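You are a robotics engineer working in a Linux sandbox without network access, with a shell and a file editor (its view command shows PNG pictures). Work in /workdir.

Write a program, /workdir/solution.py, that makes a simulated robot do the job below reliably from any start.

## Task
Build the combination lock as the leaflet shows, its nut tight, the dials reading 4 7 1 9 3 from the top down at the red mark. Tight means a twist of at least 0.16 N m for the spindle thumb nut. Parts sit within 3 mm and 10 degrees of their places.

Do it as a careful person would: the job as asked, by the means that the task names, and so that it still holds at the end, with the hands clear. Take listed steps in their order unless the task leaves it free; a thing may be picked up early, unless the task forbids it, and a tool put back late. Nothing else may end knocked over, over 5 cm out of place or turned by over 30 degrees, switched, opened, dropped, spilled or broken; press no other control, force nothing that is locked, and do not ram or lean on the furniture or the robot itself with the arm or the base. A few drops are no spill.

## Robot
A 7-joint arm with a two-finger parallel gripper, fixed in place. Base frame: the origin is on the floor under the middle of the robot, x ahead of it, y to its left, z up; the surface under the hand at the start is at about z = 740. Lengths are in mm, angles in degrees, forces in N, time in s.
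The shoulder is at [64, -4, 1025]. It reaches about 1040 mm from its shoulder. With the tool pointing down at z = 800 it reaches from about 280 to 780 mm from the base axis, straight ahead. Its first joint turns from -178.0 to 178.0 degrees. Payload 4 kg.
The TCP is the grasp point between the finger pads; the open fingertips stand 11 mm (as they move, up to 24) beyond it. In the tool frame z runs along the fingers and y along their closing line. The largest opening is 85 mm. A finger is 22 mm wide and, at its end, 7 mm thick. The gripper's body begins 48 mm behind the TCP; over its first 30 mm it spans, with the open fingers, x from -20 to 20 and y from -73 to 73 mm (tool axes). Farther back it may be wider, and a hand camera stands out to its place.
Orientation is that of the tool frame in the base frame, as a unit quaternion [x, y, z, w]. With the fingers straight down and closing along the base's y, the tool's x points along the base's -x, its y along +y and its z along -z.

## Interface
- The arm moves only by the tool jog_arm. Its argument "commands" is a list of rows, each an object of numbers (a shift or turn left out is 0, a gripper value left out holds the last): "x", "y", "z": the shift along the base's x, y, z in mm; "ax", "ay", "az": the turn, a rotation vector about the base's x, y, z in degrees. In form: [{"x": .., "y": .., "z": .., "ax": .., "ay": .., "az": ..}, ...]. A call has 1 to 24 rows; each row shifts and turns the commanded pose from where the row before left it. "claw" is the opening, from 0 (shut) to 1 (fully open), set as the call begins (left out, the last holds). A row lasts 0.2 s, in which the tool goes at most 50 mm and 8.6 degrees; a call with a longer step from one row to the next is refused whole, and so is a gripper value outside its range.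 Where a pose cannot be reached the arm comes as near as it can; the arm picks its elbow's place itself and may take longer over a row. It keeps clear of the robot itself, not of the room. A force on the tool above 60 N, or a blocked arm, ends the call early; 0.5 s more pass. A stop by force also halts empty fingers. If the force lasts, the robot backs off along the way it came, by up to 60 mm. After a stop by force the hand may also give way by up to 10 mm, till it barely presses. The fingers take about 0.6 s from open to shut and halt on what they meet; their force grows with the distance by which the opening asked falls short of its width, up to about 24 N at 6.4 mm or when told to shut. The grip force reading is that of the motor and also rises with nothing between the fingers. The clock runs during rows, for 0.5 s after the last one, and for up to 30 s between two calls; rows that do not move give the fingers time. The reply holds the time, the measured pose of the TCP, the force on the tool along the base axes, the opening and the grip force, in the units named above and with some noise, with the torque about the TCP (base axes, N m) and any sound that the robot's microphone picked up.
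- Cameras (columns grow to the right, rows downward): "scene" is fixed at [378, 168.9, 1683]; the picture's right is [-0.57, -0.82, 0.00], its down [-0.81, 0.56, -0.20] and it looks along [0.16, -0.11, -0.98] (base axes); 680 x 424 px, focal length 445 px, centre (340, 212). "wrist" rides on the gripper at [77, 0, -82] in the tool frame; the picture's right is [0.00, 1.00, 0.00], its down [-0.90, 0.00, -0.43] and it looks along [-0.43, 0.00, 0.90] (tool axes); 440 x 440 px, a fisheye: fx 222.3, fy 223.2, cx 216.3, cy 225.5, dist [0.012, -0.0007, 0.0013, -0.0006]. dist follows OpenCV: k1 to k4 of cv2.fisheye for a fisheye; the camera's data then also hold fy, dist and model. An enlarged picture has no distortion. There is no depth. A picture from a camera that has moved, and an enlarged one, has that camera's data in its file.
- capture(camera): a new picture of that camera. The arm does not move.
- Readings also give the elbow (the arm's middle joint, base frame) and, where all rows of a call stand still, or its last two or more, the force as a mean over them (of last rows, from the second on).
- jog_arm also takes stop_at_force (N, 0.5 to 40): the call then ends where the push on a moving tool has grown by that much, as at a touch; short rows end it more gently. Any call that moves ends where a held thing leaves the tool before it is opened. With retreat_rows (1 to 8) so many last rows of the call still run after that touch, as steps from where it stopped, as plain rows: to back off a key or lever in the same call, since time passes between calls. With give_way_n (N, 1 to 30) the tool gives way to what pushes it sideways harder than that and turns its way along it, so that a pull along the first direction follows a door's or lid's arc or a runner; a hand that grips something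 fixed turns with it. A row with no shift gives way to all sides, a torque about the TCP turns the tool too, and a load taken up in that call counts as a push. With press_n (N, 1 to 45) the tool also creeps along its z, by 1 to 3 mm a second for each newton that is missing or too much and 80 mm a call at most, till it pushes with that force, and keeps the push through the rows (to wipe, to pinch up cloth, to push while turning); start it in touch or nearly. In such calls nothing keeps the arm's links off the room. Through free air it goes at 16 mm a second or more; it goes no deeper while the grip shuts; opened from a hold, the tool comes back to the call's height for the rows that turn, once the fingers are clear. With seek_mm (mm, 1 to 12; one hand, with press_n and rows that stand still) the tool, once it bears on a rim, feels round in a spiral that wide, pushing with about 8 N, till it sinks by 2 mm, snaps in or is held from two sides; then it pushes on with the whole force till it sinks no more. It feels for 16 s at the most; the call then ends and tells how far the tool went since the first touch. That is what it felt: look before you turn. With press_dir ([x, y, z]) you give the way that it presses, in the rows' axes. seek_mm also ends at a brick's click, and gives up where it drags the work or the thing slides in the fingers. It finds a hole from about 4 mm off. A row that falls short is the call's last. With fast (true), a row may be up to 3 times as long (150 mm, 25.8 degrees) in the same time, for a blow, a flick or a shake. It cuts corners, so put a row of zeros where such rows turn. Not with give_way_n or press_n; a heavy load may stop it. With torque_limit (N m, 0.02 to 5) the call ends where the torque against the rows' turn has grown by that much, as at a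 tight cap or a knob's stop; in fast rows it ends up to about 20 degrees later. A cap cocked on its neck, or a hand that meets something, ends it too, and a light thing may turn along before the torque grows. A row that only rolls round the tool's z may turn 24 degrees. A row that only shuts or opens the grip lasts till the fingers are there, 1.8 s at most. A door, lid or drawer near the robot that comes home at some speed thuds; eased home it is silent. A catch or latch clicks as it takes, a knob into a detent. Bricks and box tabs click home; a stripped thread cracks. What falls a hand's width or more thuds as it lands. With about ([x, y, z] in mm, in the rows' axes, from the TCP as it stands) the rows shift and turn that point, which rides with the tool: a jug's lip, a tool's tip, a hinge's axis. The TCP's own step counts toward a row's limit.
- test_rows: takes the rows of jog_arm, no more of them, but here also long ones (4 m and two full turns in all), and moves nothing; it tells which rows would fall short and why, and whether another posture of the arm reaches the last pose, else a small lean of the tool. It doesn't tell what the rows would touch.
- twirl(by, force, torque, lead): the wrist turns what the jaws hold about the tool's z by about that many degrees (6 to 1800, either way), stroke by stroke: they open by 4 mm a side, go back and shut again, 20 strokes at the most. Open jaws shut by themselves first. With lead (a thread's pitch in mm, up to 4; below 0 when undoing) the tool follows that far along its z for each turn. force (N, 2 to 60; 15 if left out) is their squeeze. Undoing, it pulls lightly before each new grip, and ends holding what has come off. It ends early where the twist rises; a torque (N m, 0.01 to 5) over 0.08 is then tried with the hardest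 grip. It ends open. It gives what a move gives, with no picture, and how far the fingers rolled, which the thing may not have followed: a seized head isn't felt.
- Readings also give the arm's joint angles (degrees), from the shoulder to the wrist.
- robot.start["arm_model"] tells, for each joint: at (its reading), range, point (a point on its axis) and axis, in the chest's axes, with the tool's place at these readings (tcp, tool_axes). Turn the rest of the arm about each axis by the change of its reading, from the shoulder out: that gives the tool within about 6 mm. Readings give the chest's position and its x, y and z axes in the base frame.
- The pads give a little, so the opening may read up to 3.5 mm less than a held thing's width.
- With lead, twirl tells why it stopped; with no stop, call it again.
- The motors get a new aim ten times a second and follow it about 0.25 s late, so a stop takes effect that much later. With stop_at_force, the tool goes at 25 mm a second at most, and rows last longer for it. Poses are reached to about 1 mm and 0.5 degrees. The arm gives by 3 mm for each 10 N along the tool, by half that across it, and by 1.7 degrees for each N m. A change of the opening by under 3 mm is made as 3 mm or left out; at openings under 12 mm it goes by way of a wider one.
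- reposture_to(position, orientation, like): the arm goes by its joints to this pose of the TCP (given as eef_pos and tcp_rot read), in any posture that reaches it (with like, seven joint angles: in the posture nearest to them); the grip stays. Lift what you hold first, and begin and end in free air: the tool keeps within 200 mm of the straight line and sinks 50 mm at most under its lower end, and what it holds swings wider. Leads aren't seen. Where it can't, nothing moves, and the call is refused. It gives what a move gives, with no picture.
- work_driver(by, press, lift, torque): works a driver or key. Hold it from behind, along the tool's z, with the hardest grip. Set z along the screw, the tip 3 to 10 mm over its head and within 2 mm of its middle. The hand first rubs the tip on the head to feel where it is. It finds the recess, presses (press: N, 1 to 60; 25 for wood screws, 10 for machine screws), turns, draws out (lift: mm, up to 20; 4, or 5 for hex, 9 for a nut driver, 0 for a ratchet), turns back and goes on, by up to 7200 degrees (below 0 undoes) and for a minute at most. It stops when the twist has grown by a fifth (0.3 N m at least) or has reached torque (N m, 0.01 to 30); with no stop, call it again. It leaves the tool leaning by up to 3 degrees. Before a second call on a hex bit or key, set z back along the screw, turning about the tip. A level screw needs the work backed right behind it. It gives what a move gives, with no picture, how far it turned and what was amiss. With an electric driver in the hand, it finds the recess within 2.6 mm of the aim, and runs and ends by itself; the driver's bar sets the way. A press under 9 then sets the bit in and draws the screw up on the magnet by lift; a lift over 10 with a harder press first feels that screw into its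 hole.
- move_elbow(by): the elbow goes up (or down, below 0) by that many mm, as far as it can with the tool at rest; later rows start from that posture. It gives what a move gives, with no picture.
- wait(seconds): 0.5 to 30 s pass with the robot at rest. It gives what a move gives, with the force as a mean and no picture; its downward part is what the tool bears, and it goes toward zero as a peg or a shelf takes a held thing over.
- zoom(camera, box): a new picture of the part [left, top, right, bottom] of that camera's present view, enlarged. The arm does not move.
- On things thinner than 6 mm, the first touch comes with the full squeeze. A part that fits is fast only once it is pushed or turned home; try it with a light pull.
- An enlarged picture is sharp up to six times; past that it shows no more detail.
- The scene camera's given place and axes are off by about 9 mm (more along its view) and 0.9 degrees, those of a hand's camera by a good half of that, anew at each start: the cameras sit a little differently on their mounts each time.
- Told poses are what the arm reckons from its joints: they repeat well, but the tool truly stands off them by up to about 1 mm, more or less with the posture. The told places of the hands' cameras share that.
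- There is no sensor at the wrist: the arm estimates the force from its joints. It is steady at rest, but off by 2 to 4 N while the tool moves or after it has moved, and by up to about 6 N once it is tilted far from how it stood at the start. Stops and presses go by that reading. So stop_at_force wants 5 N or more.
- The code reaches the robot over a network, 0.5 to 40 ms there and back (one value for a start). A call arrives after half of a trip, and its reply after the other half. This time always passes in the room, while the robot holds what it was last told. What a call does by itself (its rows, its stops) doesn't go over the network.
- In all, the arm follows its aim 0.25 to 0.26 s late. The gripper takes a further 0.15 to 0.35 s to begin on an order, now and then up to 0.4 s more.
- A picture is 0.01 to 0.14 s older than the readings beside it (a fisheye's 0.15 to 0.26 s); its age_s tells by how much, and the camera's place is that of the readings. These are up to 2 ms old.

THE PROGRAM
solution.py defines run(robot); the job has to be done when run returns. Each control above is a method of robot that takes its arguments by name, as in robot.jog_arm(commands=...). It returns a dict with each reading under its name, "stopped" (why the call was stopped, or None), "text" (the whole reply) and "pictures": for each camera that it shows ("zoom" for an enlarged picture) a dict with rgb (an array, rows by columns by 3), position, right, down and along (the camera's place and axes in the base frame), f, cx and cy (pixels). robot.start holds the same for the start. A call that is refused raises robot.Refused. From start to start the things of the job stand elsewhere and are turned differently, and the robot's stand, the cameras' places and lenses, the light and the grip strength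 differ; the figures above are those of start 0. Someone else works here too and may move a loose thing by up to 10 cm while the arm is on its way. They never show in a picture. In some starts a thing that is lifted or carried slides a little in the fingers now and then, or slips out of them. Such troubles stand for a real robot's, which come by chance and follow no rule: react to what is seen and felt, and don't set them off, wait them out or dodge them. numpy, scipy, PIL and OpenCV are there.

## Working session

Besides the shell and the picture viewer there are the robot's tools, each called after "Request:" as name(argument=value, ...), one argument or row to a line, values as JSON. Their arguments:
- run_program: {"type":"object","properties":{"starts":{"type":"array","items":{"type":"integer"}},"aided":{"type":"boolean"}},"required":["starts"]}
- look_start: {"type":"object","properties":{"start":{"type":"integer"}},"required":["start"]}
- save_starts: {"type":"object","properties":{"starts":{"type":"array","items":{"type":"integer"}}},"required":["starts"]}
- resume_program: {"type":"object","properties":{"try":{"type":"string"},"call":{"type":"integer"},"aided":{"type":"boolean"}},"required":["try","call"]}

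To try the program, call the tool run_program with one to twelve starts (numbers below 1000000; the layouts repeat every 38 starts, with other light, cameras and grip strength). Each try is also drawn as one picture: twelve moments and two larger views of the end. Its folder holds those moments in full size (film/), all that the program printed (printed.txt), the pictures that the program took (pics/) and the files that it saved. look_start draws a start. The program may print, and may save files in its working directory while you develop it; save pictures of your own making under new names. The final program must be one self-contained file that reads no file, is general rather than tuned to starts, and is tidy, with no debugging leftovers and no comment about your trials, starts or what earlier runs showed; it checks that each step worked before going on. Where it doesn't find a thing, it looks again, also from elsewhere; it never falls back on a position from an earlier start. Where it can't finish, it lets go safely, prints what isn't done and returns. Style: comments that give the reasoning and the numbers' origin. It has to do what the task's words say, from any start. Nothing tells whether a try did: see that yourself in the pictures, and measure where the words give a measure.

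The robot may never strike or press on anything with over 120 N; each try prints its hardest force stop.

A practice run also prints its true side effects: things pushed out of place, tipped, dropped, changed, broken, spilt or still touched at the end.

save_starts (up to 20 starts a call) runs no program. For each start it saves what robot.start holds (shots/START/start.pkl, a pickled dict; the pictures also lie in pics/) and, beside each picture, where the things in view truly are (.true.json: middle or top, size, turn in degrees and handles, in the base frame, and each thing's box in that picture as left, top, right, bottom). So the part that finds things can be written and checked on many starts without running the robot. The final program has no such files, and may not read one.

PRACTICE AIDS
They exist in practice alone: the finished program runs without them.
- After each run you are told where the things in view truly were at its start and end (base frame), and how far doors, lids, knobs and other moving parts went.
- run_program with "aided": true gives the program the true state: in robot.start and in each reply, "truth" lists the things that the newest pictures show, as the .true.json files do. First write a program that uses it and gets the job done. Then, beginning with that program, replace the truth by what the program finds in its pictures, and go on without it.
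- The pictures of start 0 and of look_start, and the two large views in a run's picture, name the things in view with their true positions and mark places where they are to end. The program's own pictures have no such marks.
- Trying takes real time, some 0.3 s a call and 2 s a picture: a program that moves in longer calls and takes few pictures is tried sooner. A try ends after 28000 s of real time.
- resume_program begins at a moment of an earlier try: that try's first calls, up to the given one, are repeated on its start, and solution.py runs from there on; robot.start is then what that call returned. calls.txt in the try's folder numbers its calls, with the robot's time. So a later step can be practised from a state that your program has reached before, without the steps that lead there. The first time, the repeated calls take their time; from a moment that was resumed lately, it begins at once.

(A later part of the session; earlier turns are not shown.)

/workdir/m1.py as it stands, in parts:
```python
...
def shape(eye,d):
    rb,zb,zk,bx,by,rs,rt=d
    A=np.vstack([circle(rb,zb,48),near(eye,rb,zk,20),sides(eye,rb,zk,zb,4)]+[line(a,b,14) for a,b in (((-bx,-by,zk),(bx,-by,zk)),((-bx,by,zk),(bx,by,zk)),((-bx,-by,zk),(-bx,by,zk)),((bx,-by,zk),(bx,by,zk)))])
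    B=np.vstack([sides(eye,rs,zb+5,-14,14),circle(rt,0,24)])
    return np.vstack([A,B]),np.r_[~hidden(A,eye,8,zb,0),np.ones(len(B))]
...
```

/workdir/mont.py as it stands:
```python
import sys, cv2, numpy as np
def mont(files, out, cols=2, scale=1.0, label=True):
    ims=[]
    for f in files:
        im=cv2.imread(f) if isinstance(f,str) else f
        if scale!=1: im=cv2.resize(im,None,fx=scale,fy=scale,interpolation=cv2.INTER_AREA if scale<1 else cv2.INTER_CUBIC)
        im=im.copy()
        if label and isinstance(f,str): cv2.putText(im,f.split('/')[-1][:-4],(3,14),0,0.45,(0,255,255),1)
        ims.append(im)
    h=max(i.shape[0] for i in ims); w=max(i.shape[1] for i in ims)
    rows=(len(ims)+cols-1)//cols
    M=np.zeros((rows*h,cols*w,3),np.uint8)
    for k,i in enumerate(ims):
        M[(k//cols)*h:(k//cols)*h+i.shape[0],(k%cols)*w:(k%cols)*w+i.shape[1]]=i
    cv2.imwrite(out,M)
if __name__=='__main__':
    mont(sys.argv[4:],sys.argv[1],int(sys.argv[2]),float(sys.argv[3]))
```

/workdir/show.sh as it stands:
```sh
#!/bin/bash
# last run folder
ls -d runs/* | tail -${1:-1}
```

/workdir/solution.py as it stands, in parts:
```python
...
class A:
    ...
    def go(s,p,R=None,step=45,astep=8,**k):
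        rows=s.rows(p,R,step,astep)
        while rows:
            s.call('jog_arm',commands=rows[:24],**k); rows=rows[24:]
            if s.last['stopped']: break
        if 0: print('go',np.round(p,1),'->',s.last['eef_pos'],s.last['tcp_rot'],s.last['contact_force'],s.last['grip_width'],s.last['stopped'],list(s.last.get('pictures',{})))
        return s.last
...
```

View /tmp/a.png

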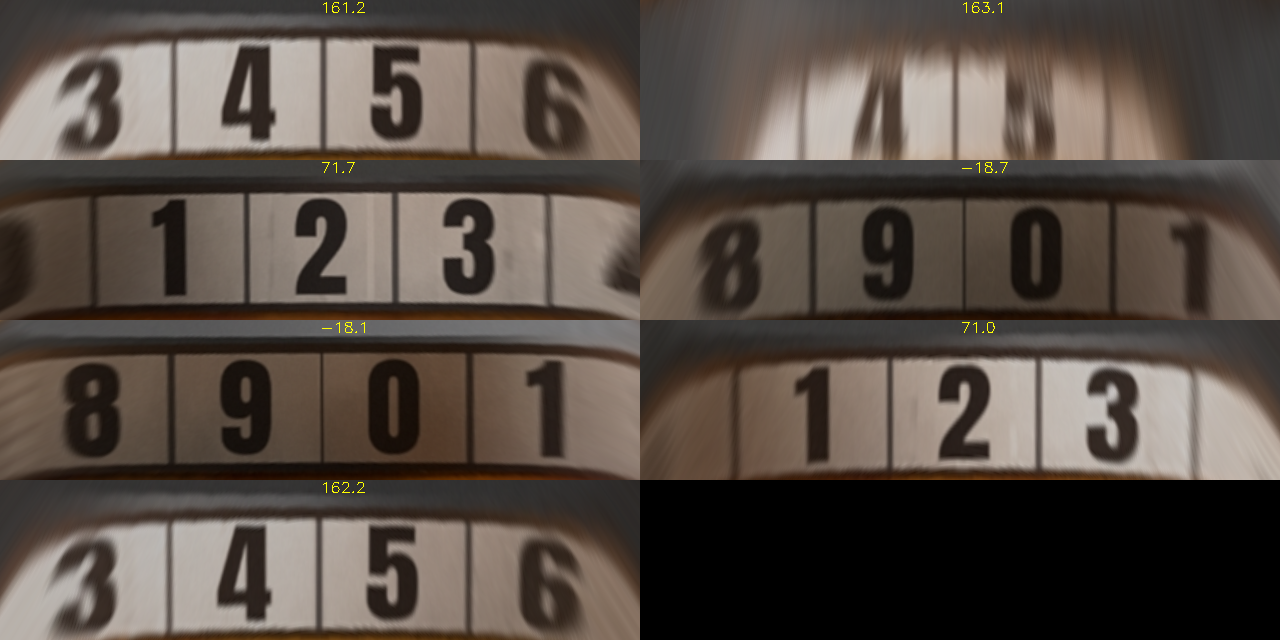

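```bash
mkdir -p /workdir/src; cd /workdir; cat > src/a_head.py <<'EOF'
"""Builds the combination lock: five times a core and a dial, then the end collar and the thumb nut.

The hand camera is first calibrated on the spindle. Every part is then measured by fitting its
outline to the edges of an enlarged picture: where it lies, how it sits in the fingers, and how it
sits on the spindle afterwards. A part that can't go straight from where it lies to the spindle
(too far out, tilted, wrong side up) is first laid flat on a free spot of the board.

Lengths are in mm and angles in degrees. Poses are 4 x 4 matrices, in the base frame unless named
otherwise. A part's frame has its origin in the part's middle, z along the bore and x toward the
keyway (for a dial: toward the digit 0). The spindle's frame has its origin on the tip, z up and x
toward the key and the red mark.
"""
from collections import namedtuple
from itertools import product

import cv2
import numpy as np
from numpy.linalg import inv, norm
from scipy.spatial.transform import Rotation

CODE = (4, 7, 1, 9, 3)      # from the top down
TABLE_Z = 740.0             # as told; only a first guess, the spindle's height is measured

# Sizes of the kit, measured in hand-camera pictures. radius: of the body; face and hole: outer and
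# inner edge of the flat face; span: how far lugs, knurl or shackle stand out from the axis.
Kind = namedtuple("Kind", "name count radius height face hole span")
CORE = Kind("core", 5, 10.6, 10.0, 10.6, 6.45, 12.6)
DIAL = Kind("dial", 5, 17.0, 9.6, 17.0, 13.0, 17.0)
COLLAR = Kind("collar", 1, 17.0, 14.0, 17.0, 6.4, 34.0)
NUT = Kind("nut", 1, 14.0, 13.0, 13.15, 4.95, 14.0)
KINDS = (CORE, DIAL, COLLAR, NUT)
KEYWAY_END, KEYWAY_HALF = 8.65, 2.25    # the keyway's radial end and half width
BAND_HALF = 4.3                         # half the height of a dial's white band
SHACKLE_X, SHACKLE_R = -22.0, 12.0      # middle and outer radius of the collar's loop

# The spindle and what it stands on; heights count from the tip.
TIP_R, SHAFT_R, FOOT_R = 3.0, 6.0, 17.0
SHOULDER_Z, SEAT_Z, BLOCK_Z, BOARD_Z, UNDER_Z = -13.0, -75.5, -97.0, -121.0, -132.0
BLOCK_HALF = (44.7, 54.7)
BOARD_HALF = (150.0, 320.0)
LEVEL = 10.0                # a core with its dial takes this much of the spindle
PITCH = 1.25                # M8 thread

# The dials' digits 0 to 9, as 15 rows of 8 pixels of 0.5 mm; a row is one byte.
GLYPHS = ()


# ---------------------------------------------------------------------------------- poses

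def pose(position=(0, 0, 0), turn=(0, 0, 0)):
    """A pose from a position and a rotation vector."""
    result = np.eye(4)
    result[:3, :3] = Rotation.from_rotvec(turn, degrees=True).as_matrix()
    result[:3, 3] = position
    return result


def spin(angle):
    return pose(turn=(0, 0, angle))


def shift(x=0.0, y=0.0, z=0.0):
    return pose((x, y, z))


def apply(frame, points):
    return np.asarray(points) @ frame[:3, :3].T + frame[:3, 3]


def unit(vector):
    return np.asarray(vector) / (norm(vector, axis=-1, keepdims=True) + 1e-12)


def wrap(angle):
    return (angle + 180.0) % 360.0 - 180.0


def heading(vector):
    return np.degrees(np.arctan2(vector[1], vector[0]))


def angle_between(a, b):
    return np.degrees(np.arccos(np.clip(unit(a) @ unit(b), -1, 1)))


def turn_between(a, b):
    """Rotation vector, in base axes, that takes pose a to pose b."""
    return Rotation.from_matrix(b[:3, :3] @ a[:3, :3].T).as_rotvec(degrees=True)


def swing(a, b):
    """Shortest rotation vector that takes direction a to direction b."""
    return unit(np.cross(a, b)) * angle_between(a, b)


def leaning(amount, toward):
    """Rotation vector that tips the upward direction by `amount` toward a heading."""
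    return amount * np.array([-np.sin(np.radians(toward)), np.cos(np.radians(toward)), 0.0])


UP = np.array([0.0, 0.0, 1.0])
FLIP = pose(turn=(180, 0, 0))   # tool straight down, its camera on the +x side; or a part turned over

EOF
cat > src/b_vision.py <<'EOF'

# ---------------------------------------------------------------------------------- outlines
# An outline is an array with a row (point, tangent) for each bit of edge that an eye can see.

def arc(radius, z, count, start=0.0, end=360.0, x=0.0):
    a = np.radians(start + (end - start) * (np.arange(count) + 0.5) / count)
    return np.c_[x + radius * np.cos(a), radius * np.sin(a), np.full(count, z), -np.sin(a), np.cos(a), 0 * a]


def line(a, b, count):
    a, b = np.array(a, float), np.array(b, float)
    along = (np.arange(count)[:, None] + 0.5) / count
    return np.c_[a + along * (b - a), np.tile(unit(b - a), (count, 1))]


def rectangle(half, z, count):
    corners = [(half[0] * i, half[1] * j, z) for i, j in ((1, 1), (-1, 1), (-1, -1), (1, -1))]
    return np.vstack([line(corners[k - 1], corners[k], count) for k in range(4)])


def facing(eye, radius):
    """The range of headings in which a cylinder's wall faces the eye."""
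    half = np.degrees(np.arccos(min(0.999, radius / (norm(eye[:2]) + 1e-9))))
    return heading(eye) - half, heading(eye) + half


def flanks(eye, radius, low, high, count):
    """The two straight edges of a cylinder's silhouette."""
    ends = [(radius * np.cos(a), radius * np.sin(a)) for a in np.radians(facing(eye, radius))]
    return np.vstack([line((*end, low), (*end, high), count) for end in ends])


def behind(points, eye, radius, low, high):
    """Which points a cylinder round the z axis hides from the eye."""
    ray = eye - points[:, :3]
    nearest = -np.sum(points[:, :2] * ray[:, :2], axis=1) / np.sum(ray[:, :2] ** 2, axis=1)
    enter, leave = np.maximum((low - points[:, 2]) / ray[:, 2], 0), (high - points[:, 2]) / ray[:, 2]
    passing = points[:, :2] + np.clip(nearest, enter, leave)[:, None] * ray[:, :2]
    return (norm(passing, axis=1) < radius) & (leave > 0)


def round_outline(kind, eye):
    """The edges of a part that don't change when it turns about its axis."""
    top = kind.height / 2
    first, last = facing(eye, kind.radius)
    edges = [arc(kind.hole, top, 32)]
    wall = last - first > 100       # seen more steeply, the wall's edges run into each other
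    if kind is DIAL and wall:
        # On the near side the white band's edges outshine the black rim's.
        edges += [arc(kind.face, top, 30, last, first + 360), arc(kind.radius, BAND_HALF, 24, first, last),
                  arc(kind.radius, -BAND_HALF, 18, first + 15, last - 15)]
    else:
        edges.append(arc(kind.face, top, 54))
        if wall and kind is not NUT:    # the nut's knurl mirrors what it stands on
            edges.append(arc(kind.radius, -top, 18, first, last))
    if wall:
        edges.append(flanks(eye, kind.radius, 1 - top, top - 1, 3))
    return np.vstack(edges)


def keyed_outline(kind):
    """The edges that tell how a core or the collar is turned."""
    top, mouth = kind.height / 2, kind.hole - 0.1
    edges = [line((mouth, y, top), (KEYWAY_END - 0.3, y, top), 4) for y in (-KEYWAY_HALF, KEYWAY_HALF)]
    edges.append(line((KEYWAY_END, 0.3 - KEYWAY_HALF, top), (KEYWAY_END, KEYWAY_HALF - 0.3, top), 6))
    if kind is COLLAR:
        edges.append(arc(SHACKLE_R, 0.0, 14, 100, 260, SHACKLE_X))
    return np.vstack(edges)


def spindle_outline(eye, stack=0.0):
    """The block, the spindle's foot, and the shaft above a stack of the given height."""
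    top = SEAT_Z + stack
    low = [rectangle(BLOCK_HALF, BLOCK_Z, 14), arc(FOOT_R, BLOCK_Z, 20, *facing(eye, FOOT_R)),
           flanks(eye, FOOT_R, BLOCK_Z, SEAT_Z, 4)]
    if not stack:
        low.append(arc(FOOT_R, SEAT_Z, 40))
    low = np.vstack(low)
    low = low[~behind(low, eye, KEYWAY_END, top, 0) & ~behind(low, eye, FOOT_R - 0.2, BLOCK_Z, top)]
    edges = [low, arc(TIP_R, 0.0, 24)]
    if top + 10 < SHOULDER_Z:
        edges.append(flanks(eye, SHAFT_R, top + 6, SHOULDER_Z - 1, int((SHOULDER_Z - top) / 5)))
    return np.vstack(edges)


# ---------------------------------------------------------------------------------- pictures

def sample(image, pixels):
    """The image at these places; a pixel's middle lies at half-integer coordinates."""
    pixels = (pixels - 0.5).astype(np.float32)
    return cv2.remap(image, pixels[..., 0], pixels[..., 1], cv2.INTER_LINEAR, borderMode=cv2.BORDER_CONSTANT)


class View:
    """A picture free of distortion, with the camera's pose and the picture's edges."""

    def __init__(self, rgb, camera, focal, centre, valid=None):
        self.rgb, self.camera, self.focal, self.centre = rgb, camera, focal, np.array(centre, float)
        # In logarithms an edge is as strong in shade as in sun; the 20 keeps grain in the blacks down.
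        level = cv2.GaussianBlur(np.log(rgb.astype(np.float32) + 20), (0, 0), 1.0)
        self.valid = np.ones(rgb.shape[:2], bool) if valid is None else valid
        self.dx, self.dy = (cv2.Sobel(level, cv2.CV_32F, i, 1 - i) / 8 * self.valid[..., None] for i in (1, 0))
        xx, yy, xy = (self.dx ** 2).sum(2), (self.dy ** 2).sum(2), (self.dx * self.dy).sum(2)
        self.noise = max(0.006, 2 * float(np.sqrt(np.median((xx + yy)[self.valid]))))
        # Each pixel's edge direction at twice its angle, so that dark-to-light equals light-to-dark.
        # Its length nears 1 for all that stands clear of the noise: shape counts, not contrast.
        self.field = np.dstack([xx - yy, 2 * xy]) / (xx + yy + self.noise ** 2)[..., None]

    @property
    def eye(self):
        return self.camera[:3, 3]

    def pixels(self, points, placed=None):
        """Where base-frame points show; with `placed`, points of a frame placed so in the camera's."""
        local = apply(inv(self.camera) if placed is None else placed, points)
        return local[..., :2] / np.maximum(local[..., 2:], 1e-6) * self.focal + self.centre

    def ray(self, pixel):
        return self.camera[:3, :3] @ unit(np.r_[(np.asarray(pixel) - self.centre) / self.focal, 1.0])

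    def at_height(self, pixel, z):
        ray = self.ray(pixel)
        return self.eye + ray * (z - self.eye[2]) / ray[2]

    def colours(self, points):
        return sample(self.rgb, self.pixels(points)).astype(np.float32)

    def trace(self, outline, placed):
        """An outline's pixels and the picture normals there."""
        pixels = self.pixels(outline[:, :3], placed)
        along = unit(self.pixels(outline[:, :3] + 0.05 * outline[:, 3:], placed) - pixels)
        return pixels, along[:, ::-1] * (1, -1)

    def redrawn(self, point, half, grain, along=None):
        """The surroundings of a point, `grain` mm to the pixel, for a camera turned to look `along`."""
        along = unit(point - self.eye) if along is None else along
        camera = pose(turn=swing(self.camera[:3, 2], along)) @ self.camera
        camera[:3, 3] = self.eye
        local = apply(inv(camera), point)
        size, focal = int(2 * half / grain), local[2] / grain
        centre = size / 2 - local[:2] / local[2] * focal
        grid = np.dstack(np.meshgrid(np.arange(size) + 0.5, np.arange(size) + 0.5))
        source = self.pixels(apply(camera, np.dstack([(grid - centre) / focal, np.ones((size, size))])))
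        valid = np.all((source > 4) & (source < np.array(self.rgb.shape[1::-1]) - 4), axis=2)
        smooth = cv2.GaussianBlur(self.rgb, (0, 0), max(0.3, 0.35 * self.focal / focal))
        valid = cv2.erode(valid.astype(np.uint8), np.ones((5, 5), np.uint8)) > 0
        return View(sample(smooth, source), camera, focal, centre, valid)

    def agreement(self, outline, frame):
        """How well the picture's edges follow an outline: 0 by chance, 1 at best."""
        pixels, normals = self.trace(outline, inv(self.camera) @ frame)
        return float(np.mean(np.sum(sample(self.field, pixels[None])[0] * doubled(normals), axis=1)))

    def agreement_map(self, outline, frame):
        """The agreement for every pixel that the frame's origin could be shifted to."""
        pixels, normals = self.trace(outline, inv(self.camera) @ frame)
        offsets = np.rint(pixels - self.pixels(frame[:3, 3])).astype(int)
        reach = np.abs(offsets).max(axis=0)
        kernel = np.zeros((2 * reach[1] + 1, 2 * reach[0] + 1, 2), np.float32)
        np.add.at(kernel, (offsets[:, 1] + reach[1], offsets[:, 0] + reach[0]), doubled(normals) / len(offsets))
        return sum(cv2.filter2D(self.field[..., k], -1, kernel[..., k], borderType=cv2.BORDER_CONSTANT)
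                   for k in range(2))

    def best_shift(self, outline, frame, within):
        """The best agreement within so many mm across the line of sight, and the frame shifted there."""
        scores = self.agreement_map(outline, frame)
        local = apply(inv(self.camera), frame[:3, 3])
        rows, columns = np.indices(scores.shape) + 0.5
        now = self.pixels(frame[:3, 3])
        scores[np.hypot(columns - now[0], rows - now[1]) > within * self.focal / local[2]] = -1
        best = np.unravel_index(scores.argmax(), scores.shape)
        step = (np.array([columns[best], rows[best]]) - now) * local[2] / self.focal
        return float(scores[best]), shift(*(self.camera[:3, :2] @ step)) @ frame

    def nearest_edges(self, pixels, normals, reach):
        """For each pixel the likeliest edge within `reach` pixels along its normal, and a weight."""
        steps = np.arange(-reach - 1, reach + 1.01, 0.5)
        places = pixels[:, None] + steps[None, :, None] * normals[:, None]
        dx, dy = sample(self.dx, places), sample(self.dy, places)
        nx, ny = normals[:, None, :1], normals[:, None, 1:]
        across, along = norm(dx * nx + dy * ny, axis=2), norm(dx * ny - dy * nx, axis=2)
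        before, here, after = across[:, :-2], across[:, 1:-1], across[:, 2:]
        peaks = (here >= before) & (here > after) & (along[:, 1:-1] < 0.5 * here)
        merit = peaks * np.sqrt(here) * np.exp(-(steps[1:-1] / reach) ** 2)
        best = (np.arange(len(pixels)), merit.argmax(axis=1))
        before, here, after = before[best], here[best], after[best]
        # A parabola through the peak gives the fraction of a step.
        fraction = np.clip(0.5 * (before - after) / np.minimum(before - 2 * here + after, -1e-9), -1, 1)
        offset = steps[1:-1][best[1]] + 0.5 * fraction
        return pixels + offset[:, None] * normals, peaks[best] * here ** 2 / (here ** 2 + 4 * self.noise ** 2)


def doubled(normals):
    return np.c_[normals[:, 0] ** 2 - normals[:, 1] ** 2, 2 * normals[:, 0] * normals[:, 1]]


def fit_edges(views, outline, placed, spread, reaches, guesses=None):
    """Finds the numbers x that lay an outline on the edges of all the views.

    outline(eye) is the model and placed(x, i) its frame in the camera of view i. x starts at zero,
    where it is held as loosely as `spread` says. Edges are sought within each of `reaches` (mm) in
    turn, at first round the frames `guesses` if there are any.
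    """
    x, hold = np.zeros(len(spread)), np.diag(1.0 / np.square(spread))
    for turn, reach in enumerate(reaches):
        found = []
        for i, view in enumerate(views):
            frame = guesses[i] if guesses and turn == 0 else placed(x, i)
            model = outline(inv(frame)[:3, 3])
            pixels, normals = view.trace(model, frame)
            size = max(1.5, reach * view.focal / frame[2, 3])
            targets, weights = view.nearest_edges(pixels, normals, size)
            found.append((model[:, :3], targets, normals, weights, np.full(len(model), size)))
        weights, sizes = (np.concatenate([f[k] for f in found]) for k in (3, 4))

        def misses(y):
            return np.concatenate([np.sum((view.pixels(f[0], placed(y, i)) - f[1]) * f[2], axis=1)
                                   for i, (view, f) in enumerate(zip(views, found))])

        slopes = np.array([(misses(x + 0.01 * step) - misses(x)) / 0.01 for step in np.eye(len(x))]).T
        for slack in (20.0 if guesses and turn == 0 else 1.0, 0.5, 0.25, 0.25):
            miss = misses(x)
            trust = weights / (1 + (miss / (slack * sizes)) ** 2)      # stray edges lose their say
            x = x - np.linalg.solve(slopes.T @ (slopes * trust[:, None]) + hold, slopes.T @ (miss * trust) + hold @ x)
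    return x


def fit_frame(view, outline, frame, spread, reaches):
    """Refines a pose in one view; `spread` is for shifts along and turns about its own axes."""
    start = inv(view.camera) @ frame
    x = fit_edges([view], outline, lambda y, _: start @ pose(y[:3], y[3:]), spread, reaches)
    return frame @ pose(x[:3], x[3:])


def eye_in(view, frame):
    return apply(inv(frame), view.eye)


# ---------------------------------------------------------------------------------- measuring parts

def digit_strip():
    """A dial's whole band unrolled, 1 for ink; a column is one degree and a row 0.25 mm."""
    strip = np.zeros((30, 360), np.float32)
    for digit, glyph in enumerate(GLYPHS):
        bits = np.unpackbits(np.frombuffer(bytes.fromhex(glyph), np.uint8)).reshape(15, 8)
        strip[:, 36 * digit + 11:36 * digit + 25] = cv2.resize(bits.astype(np.float32), (14, 30))
        strip[:, [36 * digit, 36 * digit + 35]] = 0.45     # the rules between the digits
    return cv2.GaussianBlur(np.roll(strip, -18, axis=1), (0, 0), 0.8)


def unrolled_band(view, frame, half):
    """The ink on a dial's band within `half` degrees of the side that faces the camera."""
    a, z = np.meshgrid(np.radians(heading(eye_in(view, frame)) + np.arange(-half, half) + 0.5),
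                       np.arange(4.375, -4.4, -0.25))
    grey = view.colours(apply(frame, np.dstack([DIAL.radius * np.cos(a), DIAL.radius * np.sin(a), z]))).mean(2)
    # The paper's brightness changes round the dial; it is what is left once narrow ink is closed over.
    paper = cv2.morphologyEx(np.percentile(grey, 85, axis=0)[None], cv2.MORPH_CLOSE, np.ones((1, 17), np.uint8))
    return (1 - grey / (cv2.blur(paper, (7, 1)) + 1)).clip(-0.2, 1).astype(np.float32)


def read_dial(view, frame, half=52):
    """The dial's frame with x at its 0 and z up the digits, and how far that reading beats any other."""
    band, strip = unrolled_band(view, frame, half), digit_strip()
    strip = np.hstack([strip, strip[:, :2 * half]])
    scores = np.array([np.max([cv2.matchTemplate(strip, np.ascontiguousarray(ink[row:row + 30]),
                                                 cv2.TM_CCOEFF_NORMED)[0, :360] for row in range(7)], axis=0)
                       for ink in (band, band[::-1, ::-1])])
    over, column = np.unravel_index(scores.argmax(), scores.shape)
    best = scores[over, column]
    scores[over, np.abs(wrap(np.arange(360) - column)) < 18] = -1
    toward_eye = frame @ spin(heading(eye_in(view, frame)))
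    return (toward_eye @ FLIP if over else toward_eye) @ spin(-column - half), float(best - scores.max())


def redness(view, frame, radius, low, high):
    """How red a cylinder's wall and rim are at each whole degree of heading."""
    a, z = np.meshgrid(np.radians(np.arange(360)), np.linspace(low, high, 5))
    points = np.dstack([radius * np.cos(a), radius * np.sin(a), z])
    red, green, blue = np.moveaxis(view.colours(apply(frame, points)), 2, 0)
    # Wood is reddish too, but has far more green than blue; the mark has as little of either.
    share = ((red - green - 2 * np.abs(green - blue)) / (red + 40)).clip(0, None).mean(axis=0)
    return np.convolve(np.tile(share, 3), np.ones(9) / 9, "same")[360:720]


def read_keyway(view, kind, frame):
    """The frame of a core or the collar with x at its keyway, and how far that beats any other turn."""
    model, turns = keyed_outline(kind), np.arange(0, 360, 2)
    scores = np.array([view.agreement(model, frame @ spin(turn)) for turn in turns])
    if kind is COLLAR:      # black in black, its keyway is faint; the red mark lies the same way
        scores += redness(view, frame, kind.radius + 0.2, kind.height / 2 - 1, kind.height / 2)[turns]
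    best = turns[scores.argmax()]
    lead = scores.max() - scores[np.abs(wrap(turns - best)) > 20].max()
    frame = fit_frame(view, lambda _: model[:14], frame @ spin(best), (1e-3,) * 5 + (2,), (0.4, 0.3))
    return frame, float(lead)


Sighting = namedtuple("Sighting", "frame fit lead")


def measure_part(view, kind, guess, within, any_tilt=True):
    """Finds a part within so many mm of a guessed pose; fit and lead tell how sure that is."""
    def outline(eye):
        return round_outline(kind, eye)

    def settle(frames, keep):
        matches = sorted((coarse.best_shift(outline(eye_in(view, f)), f, within) for f in frames),
                         key=lambda match: -match[0])
        fitted = [fit_frame(view, outline, f, (3, 3, 3, 6, 6, 1e-3), (1.2, 0.8, 0.5, 0.3, 0.3))
                  for _, f in matches[:keep]]
        return max(((view.agreement(outline(eye_in(view, f)), f), f) for f in fitted), key=lambda pair: pair[0])

    if eye_in(view, guess)[2] < 0:
        guess = guess @ FLIP
    middle = guess[:3, 3]
    coarse = view.redrawn(middle, within + kind.radius + 6, 0.4)
    fit, frame = settle([guess], 1)
    if fit < CLEAR_FIT and any_tilt:
        # Try every way that the face could point, about 11 degrees apart, up to 75 off the eye.
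        toward_eye = pose(middle, swing(UP, view.eye - middle))
        frames = [toward_eye @ pose(turn=leaning(tilt, toward)) for tilt in range(9, 76, 11)
                  for toward in np.linspace(0, 360, int(33 * np.sin(np.radians(tilt))), endpoint=False)]
        fit, frame = max((fit, frame), settle(frames, 6), key=lambda pair: pair[0])
    lead = 1.0
    if kind is DIAL:
        frame, lead = read_dial(view, frame)
    elif kind is not NUT:
        frame, lead = read_keyway(view, kind, frame)
    return Sighting(frame, fit, lead)


CLEAR_FIT = 0.7
EOF
cat > t1.py <<'EOF'
import pickle,time
exec(open('src/a_head.py').read()+open('src/b_vision.py').read())
from mont import mont
np.set_printoptions(suppress=True,precision=2,linewidth=170)
DD=pickle.load(open('d5.pkl','rb'))
def tool(d): T=np.eye(4); T[:3,:3]=d['R']; T[:3,3]=d['p']; return T
M0=np.eye(4); M0[:3,:3]=[[0,-.90276,-.43014],[1,0,0],[0,-.43014,.90276]]; M0[:3,3]=[76.85,0,-81.5]
def mk(d,M): c=d['pic']; return View(c['rgb'],tool(d)@M,c['f'],(c['cx'],c['cy']))
D=[d for d in DD if d['tag']=='sp']
for sel in (range(14),[0,1,2,3,6,9,11],[5,7,3,10,13]):
    ds=[D[i] for i in sel]; views=[mk(d,M0) for d in ds]
    S0=pose((612,117,870),(0,0,181))
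    t=time.time()
    gs=[inv(v.camera)@v.redrawn(S0[:3,3]-[0,0,60],70,.5).best_shift(spindle_outline(eye_in(v,S0)),S0,12)[1] for v in views]
    f=lambda x,i: inv(tool(ds[i])@M0@pose(x[:3],x[3:6]))@S0@pose(x[6:9],(0,0,x[9]))
    x=fit_edges(views,spindle_outline,f,(5,5,5,.6,.6,.6,10,10,5,3),(2,2,1.5,1,.7,.5,.4,.4),gs)
    M=M0@pose(x[:3],x[3:6]); S=S0@pose(x[6:9],(0,0,x[9]))
    print(x[:6],S[:3,3],heading(S[:3,0]),np.array([mk(d,M).agreement(spindle_outline(eye_in(mk(d,M),S)),S) for d in ds]),time.time()-t)
    if len(ds)==14: MM=M
pickle.dump(MM,open('M5.pkl','wb'))
EOF
python3 t1.py
```

```text
[-2.64 -0.53  1.65 -0.    0.47 -0.58] [609.68 119.33 871.52] -179.55917928756972 [0.77 0.71 0.64 0.58 0.93 0.72 0.72 0.7  0.73 0.81 0.78 0.8  0.76 0.76] 1.112419605255127
[-2.36 -0.56  1.87 -0.01  0.39 -0.39] [609.73 119.41 871.38] -179.77238060104196 [0.77 0.72 0.64 0.57 0.73 0.81 0.8 ] 0.5291087627410889
[-2.16 -1.54  1.94 -0.13  0.32 -0.27] [609.87 119.24 870.81] -179.84936333291287 [0.64 0.73 0.65 0.78 0.76] 0.39015936851501465
```

```bash
cd /workdir; cat > src/c_arm.py <<'EOF'


# ---------------------------------------------------------------------------------- the arm

class Trouble(Exception):
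    """A step went wrong in a way that a fresh look and another go may mend."""


class Slipped(Trouble):
    """The part has left the fingers."""


class GiveUp(Exception):
    """The job can't be finished."""


WIDE = 85.0     # the largest opening


def tool_pose(position, yaw, lean=(0, 0, 0)):
    """The tool pointing down with its camera toward the heading `yaw`, then leant."""
    return pose(position, lean) @ spin(yaw) @ FLIP


def lean_and_yaw(tool):
    lean = swing(UP, -tool[:3, 2])
    return lean, heading((pose(turn=-lean) @ tool)[:3, 0])


class Arm:
    """Moves the tool and takes pictures with the hand camera."""

    def __init__(self, robot):
        self.robot, self.holding = robot, False
        self.note(robot.start, lost_aim=True)
        model = robot.start["arm_model"]
        points = np.array(model["point"])
        chest = np.array(robot.start["chest axes"]).T
        self.shoulder = robot.start["chest position"] + chest @ (points[0, 0], points[0, 1], points[1, 2])
        self.upper, self.fore = norm(points[3] - points[1]), norm(points[5] - points[3])
        self.hand = norm(model["tcp"] - points[5])
        # 12 mm short of straight the elbow is still bent by 20 degrees, and forces read well.
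        self.stretch = self.upper + self.fore - 12
        self.lens = robot.start["pictures"]["wrist"]
        self.mount = inv(self.tool) @ camera_of(self.lens)

    def note(self, reading, lost_aim=False):
        """Takes in a reply. Rows count from the commanded pose, so that is tracked beside the measured one."""
        self.reading, self.width = reading, reading["grip_width"]
        self.tool = pose(reading["eef_pos"], Rotation.from_quat(reading["tcp_rot"]).as_rotvec(degrees=True))
        if lost_aim:
            self.aim = self.tool
        if self.holding and self.width < 6:     # every part is at least 9 mm thick
            self.holding = False
            raise Slipped("the part slipped out of the fingers")
        return reading

    def joints(self, tool):
        """The joint angles for a pose with the elbow straight up, or None if it isn't reached with ease."""
        wrist = tool[:3, 3] - self.hand * tool[:3, 2] - self.shoulder
        far = norm(wrist)
        if not 270 < far < self.stretch + 0.1:      # nearer, the elbow is at its limit of 145 degrees
            return None
        elbow = 180 - np.degrees(np.arccos((self.upper ** 2 + self.fore ** 2 - far ** 2) / (2 * self.upper * self.fore)))
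        upper = angle_between(UP, wrist) - np.degrees(np.arcsin(self.fore * np.sin(np.radians(elbow)) / far))
        rest = inv(spin(heading(wrist)) @ pose(turn=(0, upper + elbow, 0))) @ tool
        roll, bend, twist = heading(rest[:2, 2]), angle_between(UP, rest[:3, 2]), heading(rest[2, :2] * (-1, 1))
        return np.array([heading(wrist), upper, 0.0, elbow, -roll, bend, wrap(180 - twist)])

    def reaches(self, tool):
        """Whether the joints keep some 10 degrees off their ends, and the wrist off being straight."""
        joints = self.joints(tool)
        return joints is not None and abs(joints[4]) < 100 and 14 < joints[5] < 108 and abs(joints[6]) < 165

    def drawn_in(self, tool):
        """The pose, moved toward the shoulder as far as it takes to be within the arm's length."""
        wrist = tool[:3, 3] - self.hand * tool[:3, 2] - self.shoulder
        excess = norm(wrist[:2]) - np.sqrt(max(self.stretch ** 2 - wrist[2] ** 2, 1))
        return shift(*(-max(excess, 0) * unit(wrist[:2]))) @ tool

    def path(self, start, goal, step=40.0, turn=7.5):
        """Poses, one for each row, on a straight way that keeps the last joint within its range."""
        (lean0, yaw0), (lean1, yaw1) = lean_and_yaw(start), lean_and_yaw(goal)
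        yaw = wrap(yaw1 - yaw0)
        if abs(yaw) > 8 or norm(goal[:3, 3] - start[:3, 3]) > 60:
            first, last = self.joints(self.drawn_in(start)), self.joints(self.drawn_in(goal))
            if first is not None and last is not None:
                by_joints = last[0] + last[6] - first[0] - first[6]
                yaw = by_joints + wrap(yaw - by_joints)
        way = goal[:3, 3] - start[:3, 3]
        count = int(np.ceil(max(1, norm(way) / step, (abs(yaw) + norm(lean1 - lean0)) / turn)))
        return [tool_pose(start[:3, 3] + t * way, yaw0 + t * yaw, lean0 + t * (lean1 - lean0))
                for t in np.arange(1, count + 1) / count]

    def follow(self, poses, **options):
        """Goes through the poses and comes to rest. Returns False if the arm stopped short."""
        # Two rows of standing still let the arm catch up before the next picture, which is 0.2 s old.
        poses = list(poses) + [poses[-1]] * 2
        while poses:
            batch, poses = poses[:24], poses[24:]
            rows = [dict(zip(("x", "y", "z", "ax", "ay", "az"), np.r_[b[:3, 3] - a[:3, 3], turn_between(a, b)].tolist()))
                    for a, b in zip([self.aim] + batch, batch)]
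            reading = self.robot.jog_arm(commands=rows, **options)
            self.aim = batch[-1]
            self.note(reading, lost_aim=bool(reading["stopped"]))
            if norm(self.tool[:3, 3] - self.aim[:3, 3]) > 6 or norm(turn_between(self.tool, self.aim)) > 3:
                self.aim = self.tool
                return False
            if reading["stopped"]:
                return False
        return True

    def move(self, goal, step=40.0, turn=7.5, **options):
        return self.follow(self.path(self.aim, goal, step, turn), **options)

    def settle(self, goal, within=0.3, tries=4):
        """Moves there and nudges on, as friction in the joints leaves the tool up to 1 mm off."""
        self.move(goal)
        for _ in range(tries):
            miss = goal[:3, 3] - self.tool[:3, 3]
            if norm(miss[:2]) < within and abs(miss[2]) < 2 * within:
                break
            self.move(shift(*(0.7 * miss)) @ self.aim)

    def open(self, width):
        self.holding = False
        if abs(width - self.width) > 2:
            self.follow([self.aim] * 3, claw=min(width / WIDE, 1.0))

    def shut(self):
        self.follow([self.aim] * 4, claw=0.0)
        self.holding = self.width > 6

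    def repose(self, goal):
        """Goes by the joints, and ends with the elbow up. Both ends must be in free air."""
        try:
            self.note(self.robot.reposture_to(
                position=goal[:3, 3].tolist(), orientation=Rotation.from_matrix(goal[:3, :3]).as_quat().tolist(),
                like=self.joints(goal).tolist()), lost_aim=True)
        except self.robot.Refused:
            return False
        return True

    def look(self, point, half):
        """An enlarged picture of what lies within `half` mm of a point."""
        camera = self.tool @ self.mount
        local = apply(inv(camera), point)
        off_axis = np.radians(angle_between(UP, local))
        # A fisheye's radius grows with the angle; its small distortion doesn't matter for aiming.
        middle = np.array([self.lens["cx"], self.lens["cy"]]) + self.lens["f"] * off_axis * unit(local[:2])
        size = self.lens["f"] * np.arctan(half / norm(local))
        middle = np.clip(middle, size, np.array(self.lens["rgb"].shape[1::-1]) - size)
        picture = self.robot.zoom(camera="wrist", box=np.r_[middle - size, middle + size].tolist())["pictures"]["zoom"]
        return View(picture["rgb"], camera, picture["f"], (picture["cx"], picture["cy"]))


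def camera_of(picture):
    axes = Rotation.from_matrix(np.c_[picture["right"], picture["down"], picture["along"]])
    return pose(picture["position"], axes.as_rotvec(degrees=True))


# ---------------------------------------------------------------------------------- keeping clear

def fingertips(width):
    """How far the fingertips stand beyond the TCP; found by touching down at these openings."""
    return float(np.interp(width, (0, 21, 32, 39, 47, 59, 85), (23.9, 24.1, 23.5, 22.9, 21.6, 19.3, 11.0)))


PALM = 48.0     # the gripper's body begins this far behind the TCP
PAD = 11.0      # half a finger's width


def box_points(x, y, z, gap):
    """Points all over a box's faces, at most `gap` apart."""
    axes = [np.linspace(low, high, int(np.ceil(abs(high - low) / gap)) + 1) for low, high in (x, y, z)]
    grid = np.stack(np.meshgrid(*axes, indexing="ij"), axis=-1)
    skin = np.ones(grid.shape[:3], bool)
    skin[1:-1, 1:-1, 1:-1] = False
    return grid[skin]


# The hand behind the fingers in tool axes, from side views of it, with some 4 mm to spare:
# body, cable box, camera, camera housing, and the round coupling and wrist.
HAND = np.vstack([box_points((-22, 22), (-75, 75), (-PALM, -90), 12), box_points((-64, -35), (-24, 24), (-81, -134), 12),
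                  box_points((40, 108), (-19, 19), (-72, -122), 12), box_points((40, 85), (-52, 52), (-110, -172), 18)]
                 + [arc(42 if z > -130 else 52, z, 20)[:, :3] for z in (-76, -100, -130, -160, -200, -250, -310, -360)])


def hand_points(width):
    """Points all over the hand at this opening: pad, the finger's thicker root and its links, on each side."""
    tip, gap = fingertips(width), width / 2
    finger = np.vstack([box_points((-PAD, PAD), (gap, gap + 7.5), (tip, tip - 8), 5.5),
                        box_points((-PAD, PAD), (gap, gap + 14), (tip - 10, tip - 36), 9),
                        box_points((-20, 20), (gap + 4, 74), (tip - 38, -PALM), 12)])
    return np.vstack([finger, finger * (1, -1, 1), HAND])


def box_distance(points, low, high):
    outside = np.maximum(np.array(low) - points, points - high)
    return norm(outside.clip(0, None), axis=1) + outside.max(axis=1).clip(None, 0)


def post_distance(points, middle, radius, top):
    return np.maximum(norm(points[:, :2] - middle[:2], axis=1) - radius, points[:, 2] - top)


class Part:
    """A loose part, where it was last seen."""

    def __init__(self, kind, frame, fit):
        self.kind, self.frame, self.fit, self.failures = kind, frame, fit, 0

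    @property
    def middle(self):
        return self.frame[:3, 3]


class Room:
    """What has been found on the table, and whether the hand keeps clear of it."""

    def __init__(self, spindle):
        self.spindle = spindle
        self.stack = 0.0                # how high the spindle is filled
        self.parts = []
        # The board's frame: on its top, x along its short side, away from the robot.
        self.board = spindle @ shift(z=BOARD_Z) @ spin(0 if spindle[:2, 0] @ spindle[:2, 3] > 0 else 180)
        self.leaflet = BOARD_HALF[0]    # x of the leaflet's foot; till it is seen, as near as it could be

    @property
    def table(self):
        return self.spindle[2, 3] + UNDER_Z

    @property
    def cruise(self):
        """A TCP height at which the fingertips and a held part pass 20 mm over the spindle."""
        return self.spindle[2, 3] + 55

    def floor(self, point):
        """The height of what a part at this place would lie on."""
        if np.all(np.abs(apply(inv(self.spindle), point)[:2]) < BLOCK_HALF):
            return self.spindle[2, 3] + BLOCK_Z
        return self.board[2, 3] if np.all(np.abs(apply(inv(self.board), point)[:2]) < BOARD_HALF) else self.table

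    def clearance(self, points, parts=(), spindle=True):
        """The least distance of the points from the fixed things and these parts; below 0 if inside."""
        on_board, on_spindle = apply(inv(self.board), points), apply(inv(self.spindle), points)
        above_table = points[:, 2] - self.table
        # The leaflet leans back by about 33 degrees; 27 is taken, to be safe.
        gaps = [above_table, (self.leaflet - on_board[:, 0]) * 0.89 + above_table * 0.45,
                box_distance(on_board, (-BOARD_HALF[0], -BOARD_HALF[1], -50), (*BOARD_HALF, 0)),
                box_distance(on_spindle, (-BLOCK_HALF[0] - 1, -BLOCK_HALF[1] - 1, UNDER_Z), (*np.add(BLOCK_HALF, 1), BLOCK_Z)),
                box_distance(on_spindle, (-12, 0, UNDER_Z), (12, BLOCK_HALF[1] + 19, BLOCK_Z))]     # the block's knob
        if spindle:     # kept off more widely, as the hand's points are up to 12 mm apart
            loop = np.array([SHACKLE_X, 0])
            gaps += [post_distance(on_spindle, np.zeros(2), 14, 4),
                     post_distance(on_spindle, np.zeros(2), FOOT_R + 5, SEAT_Z + self.stack + 3),
                     post_distance(on_spindle, loop, SHACKLE_R + 5, SEAT_Z + (self.stack if self.stack > 5 * LEVEL else 0))]
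        for part in parts:
            upright = abs(part.frame[2, 2])
            top = part.middle[2] + upright * part.kind.height / 2 + np.sqrt(max(0, 1 - upright ** 2)) * part.kind.radius
            gaps.append(post_distance(points, part.middle, part.kind.span + 1, top + 1))
        return min(gap.min() for gap in gaps)
EOF
cat > src/dev.py <<'EOF'


# ================= development only
import pickle, time
np.set_printoptions(suppress=True, precision=2, linewidth=170)
LOG = []
def log(*a): print(*a, flush=True)
EOF
cat > e4.py <<'EOF'
def run(robot):
    arm=Arm(robot); data=[]
    def st(t): log(t,arm.reading['clock'],arm.reading['joint angles'],arm.joints(arm.tool),arm.reading['stopped'])
    st('start')
    S=[t for t in robot.start['truth'] if t['name']=='lock spindle'][0]['centre']; S=np.array([S[0],S[1]+8,872.])
    log(arm.repose(tool_pose(S+[-150,0,150],150))); st('repose')
    def keep(tag,P,half):
        v=arm.look(P,half); data.append(dict(tag=tag,rgb=v.rgb,tool=arm.tool,mount=arm.mount,f=v.focal,c=v.centre)); return v
    keep('wide',S+[0,0,-100],150)
    for yaw,lean,tow in ((160,0,0),(160,22,180),(90,20,90),(90,20,270),(0,0,0),(0,22,180),(-90,0,0),(-90,20,90),(-90,20,270)):
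        T=tool_pose(S+[0,0,-40],yaw,leaning(lean,tow))@shift(z=-85)
        ok=arm.reaches(T); log(ok,arm.move(T) if ok else 0); st('cal'); keep('sp',S+[0,0,-45],52)
    arm.move(tool_pose(S+[-100,0,100],0))
    log(robot.move_elbow(by=200)['text'].replace('\n','; ')); 
    arm.note(robot.wait(seconds=.5),True)
    for P in [t['centre'] for t in robot.start['truth'] if t['name']=='number dial'][:1]:
        P=np.array(P); arm.move(tool_pose([P[0],P[1],950],-150))
        for yaw in range(-144,145,36):
            T=tool_pose(P,yaw,leaning(22,yaw))@shift(z=-40)
            ok=arm.reaches(T); log(ok,arm.move(T) if ok else 0); st('dial'); keep('dial',P,21)
    pickle.dump(data,open('data.pkl','wb'))
EOF
cat src/a_head.py src/b_vision.py src/c_arm.py src/dev.py e4.py > solution.py
```

```text
(no output)
```

Request:
run_program(
  starts=[3],
  aided=true,
)

```text
start 3: the program ran to its end; ended at 58 s after 41 calls; force stops 0; side effects: none; picture: runs/006_start3/film.png
truly, at the start (base frame, mm): dial core middle [540.0, 350.0, 756.0], turned -70.0 degrees; number dial middle [516.0, 68.0, 756.0], turned 26.0 degrees; dial core middle [540.0, 420.0, 756.0], turned -125.0 degrees; number dial middle [514.0, -20.0, 756.0], turned -66.0 degrees; dial core middle [685.0, 404.0, 756.0], turned 63.0 degrees; number dial middle [610.0, 90.0, 756.0], turned 125.0 degrees; dial core middle [727.0, 386.0, 756.0], turned 106.0 degrees; number dial middle [610.0, 20.0, 756.0], turned -50.0 degrees; dial core middle [673.0, 326.0, 756.0], turned 60.0 degrees; number dial middle [705.0, 50.0, 756.0], turned -133.0 degrees; end collar middle [420.0, 144.0, 747.0], turned 148.0 degrees; spindle thumb nut middle [505.0, 170.0, 757.0], turned -90.0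 degrees; lock spindle middle [610.0, 212.0, 811.0], turned -90.0 degrees; combination lock board middle [610.0, 220.0, 745.0], turned -90.0 degrees
truly, at the end (base frame, mm): dial core middle [540.0, 350.0, 756.0], turned -70.0 degrees; number dial middle [516.0, 68.0, 756.0], turned 26.0 degrees; dial core middle [540.0, 420.0, 756.0], turned -125.0 degrees; number dial middle [514.0, -20.0, 756.0], turned -66.0 degrees; dial core middle [685.0, 404.0, 756.0], turned 63.0 degrees; number dial middle [610.0, 90.0, 756.0], turned 125.0 degrees; dial core middle [727.0, 386.0, 756.0], turned 106.0 degrees; number dial middle [610.0, 20.0, 756.0], turned -50.0 degrees; dial core middle [673.0, 326.0, 756.0], turned 60.0 degrees; number dial middle [705.0, 50.0, 756.0], turned -133.0 degrees; end collar middle [420.0, 144.0, 747.0], turned 148.0 degrees; spindle thumb nut middle [505.0, 170.0, 757.0], turned -90.0 degrees; lock spindle middle [610.0, 212.0, 811.0], turned -90.0 degrees; combination lock board middle [610.0, 220.0, 745.0], turned -90.0 degrees; combination lock leaflet middle [882.0, 213.0, 873.0], turned -89.0 degrees
67  44.58   0.    63.65  -0.09  72.12 137.85] None
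True True
cal 8.4 [28.6, 29.9, 0.1, 97.5, 18.1, 34.6, 118.0] [ 28.61  29.91   0.    97.53  18.21  34.6  117.92] None
True True
cal 12.2 [38.2, 55.3, 16.1, 46.6, 4.2, 88.6, 61.5] [32.76 55.21  0.   46.01 16.56 89.78 55.33] None
True True
cal 14.3 [8.1, 40.9, -0.8, 75.6, -22.2, 62.1, 91.2] [  8.61  40.91   0.    75.54 -22.77  62.36  91.53] None
True True
cal 18.3 [35.8, 45.9, 29.8, 65.5, -21.7, 73.4, -8.1] [ 21.85  44.11   0.    64.63   0.18  70.83 -22.13] None
True True
cal 19.9 [59.0, 35.7, 47.4, 99.5, -30.3, 36.0, -0.7] [ 28.57  29.78   0.    98.2   18.95  33.52 -42.96] None
True True
cal 23.9 [47.2, 54.0, 60.5, 65.5, -45.1, 83.2, -84.8] [  21.82   44.41    0.     64.14    0.05   71.55 -112.32] None
True True
cal 25.4 [52.6, 64.5, 66.3, 47.9, -35.8, 94.2, -99.3] [  32.93   55.23    0.     46.33   16.98   89.56 -125.14] None
True True
cal 27.5 [35.1, 48.7, 52.6, 76.9, -57.7, 80.2, -67.1] [  8.72  40.92   0.    75.56 -22.49  62.33 -88.96] None
clock: 32.9; eef_pos: [510.1, 219.0, 971.4]; tcp_rot: [1.0, -0.005, 0.003, 0.001]; contact_force: [2.4, 1.8, 0.4]; torque: [-0.1, 0.36, -0.04]; grip_width: 85.2; grip_force: 0.1; joint angles: [43.3, 30.6, 28.4, 82.3, -14.7, 70.6, -14.1]; elbow: [221.9, 144.1, 1386.2]; out of reach, approached as far as the arm can: row 1; chest position: [-0.1, 0.1, 1024.7]; chest axes: [[1.0, 0.0, 0.0], [0.0, 1.0, 0.0], [0.0, 0.0, 1.0]]
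False 0
dial 38.8 [48.5, 37.7, 66.6, 93.6, -35.9, 72.9, -124.9] [   8.69   25.61    0.     91.96    0.13   62.42 -158.48] None
True True
dial 41.5 [15.8, 42.6, 34.8, 112.6, -65.5, 50.6, -44.2] [ -7.74  38.78   0.   111.63 -42.8   32.92 -63.19] None
True True
dial 43.9 [12.9, 48.3, 32.0, 96.3, -48.8, 64.0, -28.2] [ -6.66  45.16   0.    95.29 -26.14  52.04 -46.76] None
True True
dial 46.2 [13.5, 53.1, 27.0, 81.5, -33.5, 73.5, -11.8] [ -1.02  51.11   0.    80.73 -13.83  67.07 -27.28] None
True True
dial 48.6 [17.6, 55.4, 22.0, 73.7, -19.1, 77.0, 7.5] [ 6.61 54.37  0.   72.95 -2.87 74.8  -4.96] None
True True
dial 50.9 [24.1, 54.1, 18.5, 76.0, -6.0, 72.0, 28.8] [14.56 53.34  0.   75.51  8.09 72.22 17.74] None
True True
dial 53.2 [29.9, 48.9, 14.8, 87.6, 7.5, 58.6, 48.5] [21.46 48.46  0.   87.16 19.46 60.67 38.52] None
True True
dial 55.6 [32.3, 42.1, 10.8, 103.8, 23.8, 39.8, 64.9] [ 25.32  42.     0.   103.36  33.43  43.06  56.36] None
True True
dial 57.9 [30.0, 36.1, 10.3, 119.3, 43.8, 18.2, 80.7] [ 22.76  35.95   0.   119.08  55.65  22.69  69.74] None
```

```bash
cd /workdir; d=$(./show.sh); echo $d; head -c 2600 $d/printed.txt; cp $d/data.pkl d6.pkl
```

```text
runs/006_start3
start 0.0 [121.7, -44.9, 78.8, 90.5, 44.4, 97.5, 139.9] [  -5.76   12.56    0.     89.04   -0.01   78.29 -174.35] None
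True
repose 4.9 [27.4, 21.5, -1.9, 84.2, 0.9, 74.3, 120.8] [ 28.87  21.31   0.    84.39   0.16  74.13 121.43] None
True True
cal 6.8 [19.7, 44.7, -3.9, 63.6, 2.8, 72.1, 136.1] [ 21.67  44.58   0.    63.65  -0.09  72.12 137.85] None
True True
cal 8.4 [28.6, 29.9, 0.1, 97.5, 18.1, 34.6, 118.0] [ 28.61  29.91   0.    97.53  18.21  34.6  117.92] None
True True
cal 12.2 [38.2, 55.3, 16.1, 46.6, 4.2, 88.6, 61.5] [32.76 55.21  0.   46.01 16.56 89.78 55.33] None
True True
cal 14.3 [8.1, 40.9, -0.8, 75.6, -22.2, 62.1, 91.2] [  8.61  40.91   0.    75.54 -22.77  62.36  91.53] None
True True
cal 18.3 [35.8, 45.9, 29.8, 65.5, -21.7, 73.4, -8.1] [ 21.85  44.11   0.    64.63   0.18  70.83 -22.13] None
True True
cal 19.9 [59.0, 35.7, 47.4, 99.5, -30.3, 36.0, -0.7] [ 28.57  29.78   0.    98.2   18.95  33.52 -42.96] None
True True
cal 23.9 [47.2, 54.0, 60.5, 65.5, -45.1, 83.2, -84.8] [  21.82   44.41    0.     64.14    0.05   71.55 -112.32] None
True True
cal 25.4 [52.6, 64.5, 66.3, 47.9, -35.8, 94.2, -99.3] [  32.93   55.23    0.     46.33   16.98   89.56 -125.14] None
True True
cal 27.5 [35.1, 48.7, 52.6, 76.9, -57.7, 80.2, -67.1] [  8.72  40.92   0.    75.56 -22.49  62.33 -88.96] None
clock: 32.9; eef_pos: [510.1, 219.0, 971.4]; tcp_rot: [1.0, -0.005, 0.003, 0.001]; contact_force: [2.4, 1.8, 0.4]; torque: [-0.1, 0.36, -0.04]; grip_width: 85.2; grip_force: 0.1; joint angles: [43.3, 30.6, 28.4, 82.3, -14.7, 70.6, -14.1]; elbow: [221.9, 144.1, 1386.2]; out of reach, approached as far as the arm can: row 1; chest position: [-0.1, 0.1, 1024.7]; chest axes: [[1.0, 0.0, 0.0], [0.0, 1.0, 0.0], [0.0, 0.0, 1.0]]
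False 0
dial 38.8 [48.5, 37.7, 66.6, 93.6, -35.9, 72.9, -124.9] [   8.69   25.61    0.     91.96    0.13   62.42 -158.48] None
True True
dial 41.5 [15.8, 42.6, 34.8, 112.6, -65.5, 50.6, -44.2] [ -7.74  38.78   0.   111.63 -42.8   32.92 -63.19] None
True True
dial 43.9 [12.9, 48.3, 32.0, 96.3, -48.8, 64.0, -28.2] [ -6.66  45.16   0.    95.29 -26.14  52.04 -46.76] None
True True
dial 46.2 [13.5, 53.1, 27.0, 81.5, -33.5, 73.5, -11.8] [ -1.02  51.11   0.    80.73 -13.83  67.07 -27.28] None
True True
dial 48.6 [17.6, 55.4, 22.0, 73.7, -19.1, 77.0, 7.5] [ 6.61 54.37  0.   72.95 -2.87 74.8  -4.96] None
True True
dial 50.9 [24.1, 54.1, 18.5, 76.0, -6.0, 72.0, 28.8] [14.56 53.34  0.   75.51  8.09 72.22 17.74] None
True True
dial 53.2 [29.9, 48.9, 14.8, 87.6, 7.5, 58.6, 48.5] [21.46 48.46  0.   87.16 19.46 60.67 38.52] None
True True
dial 55.6 [32.3, 42.1, 10.8, 1
```

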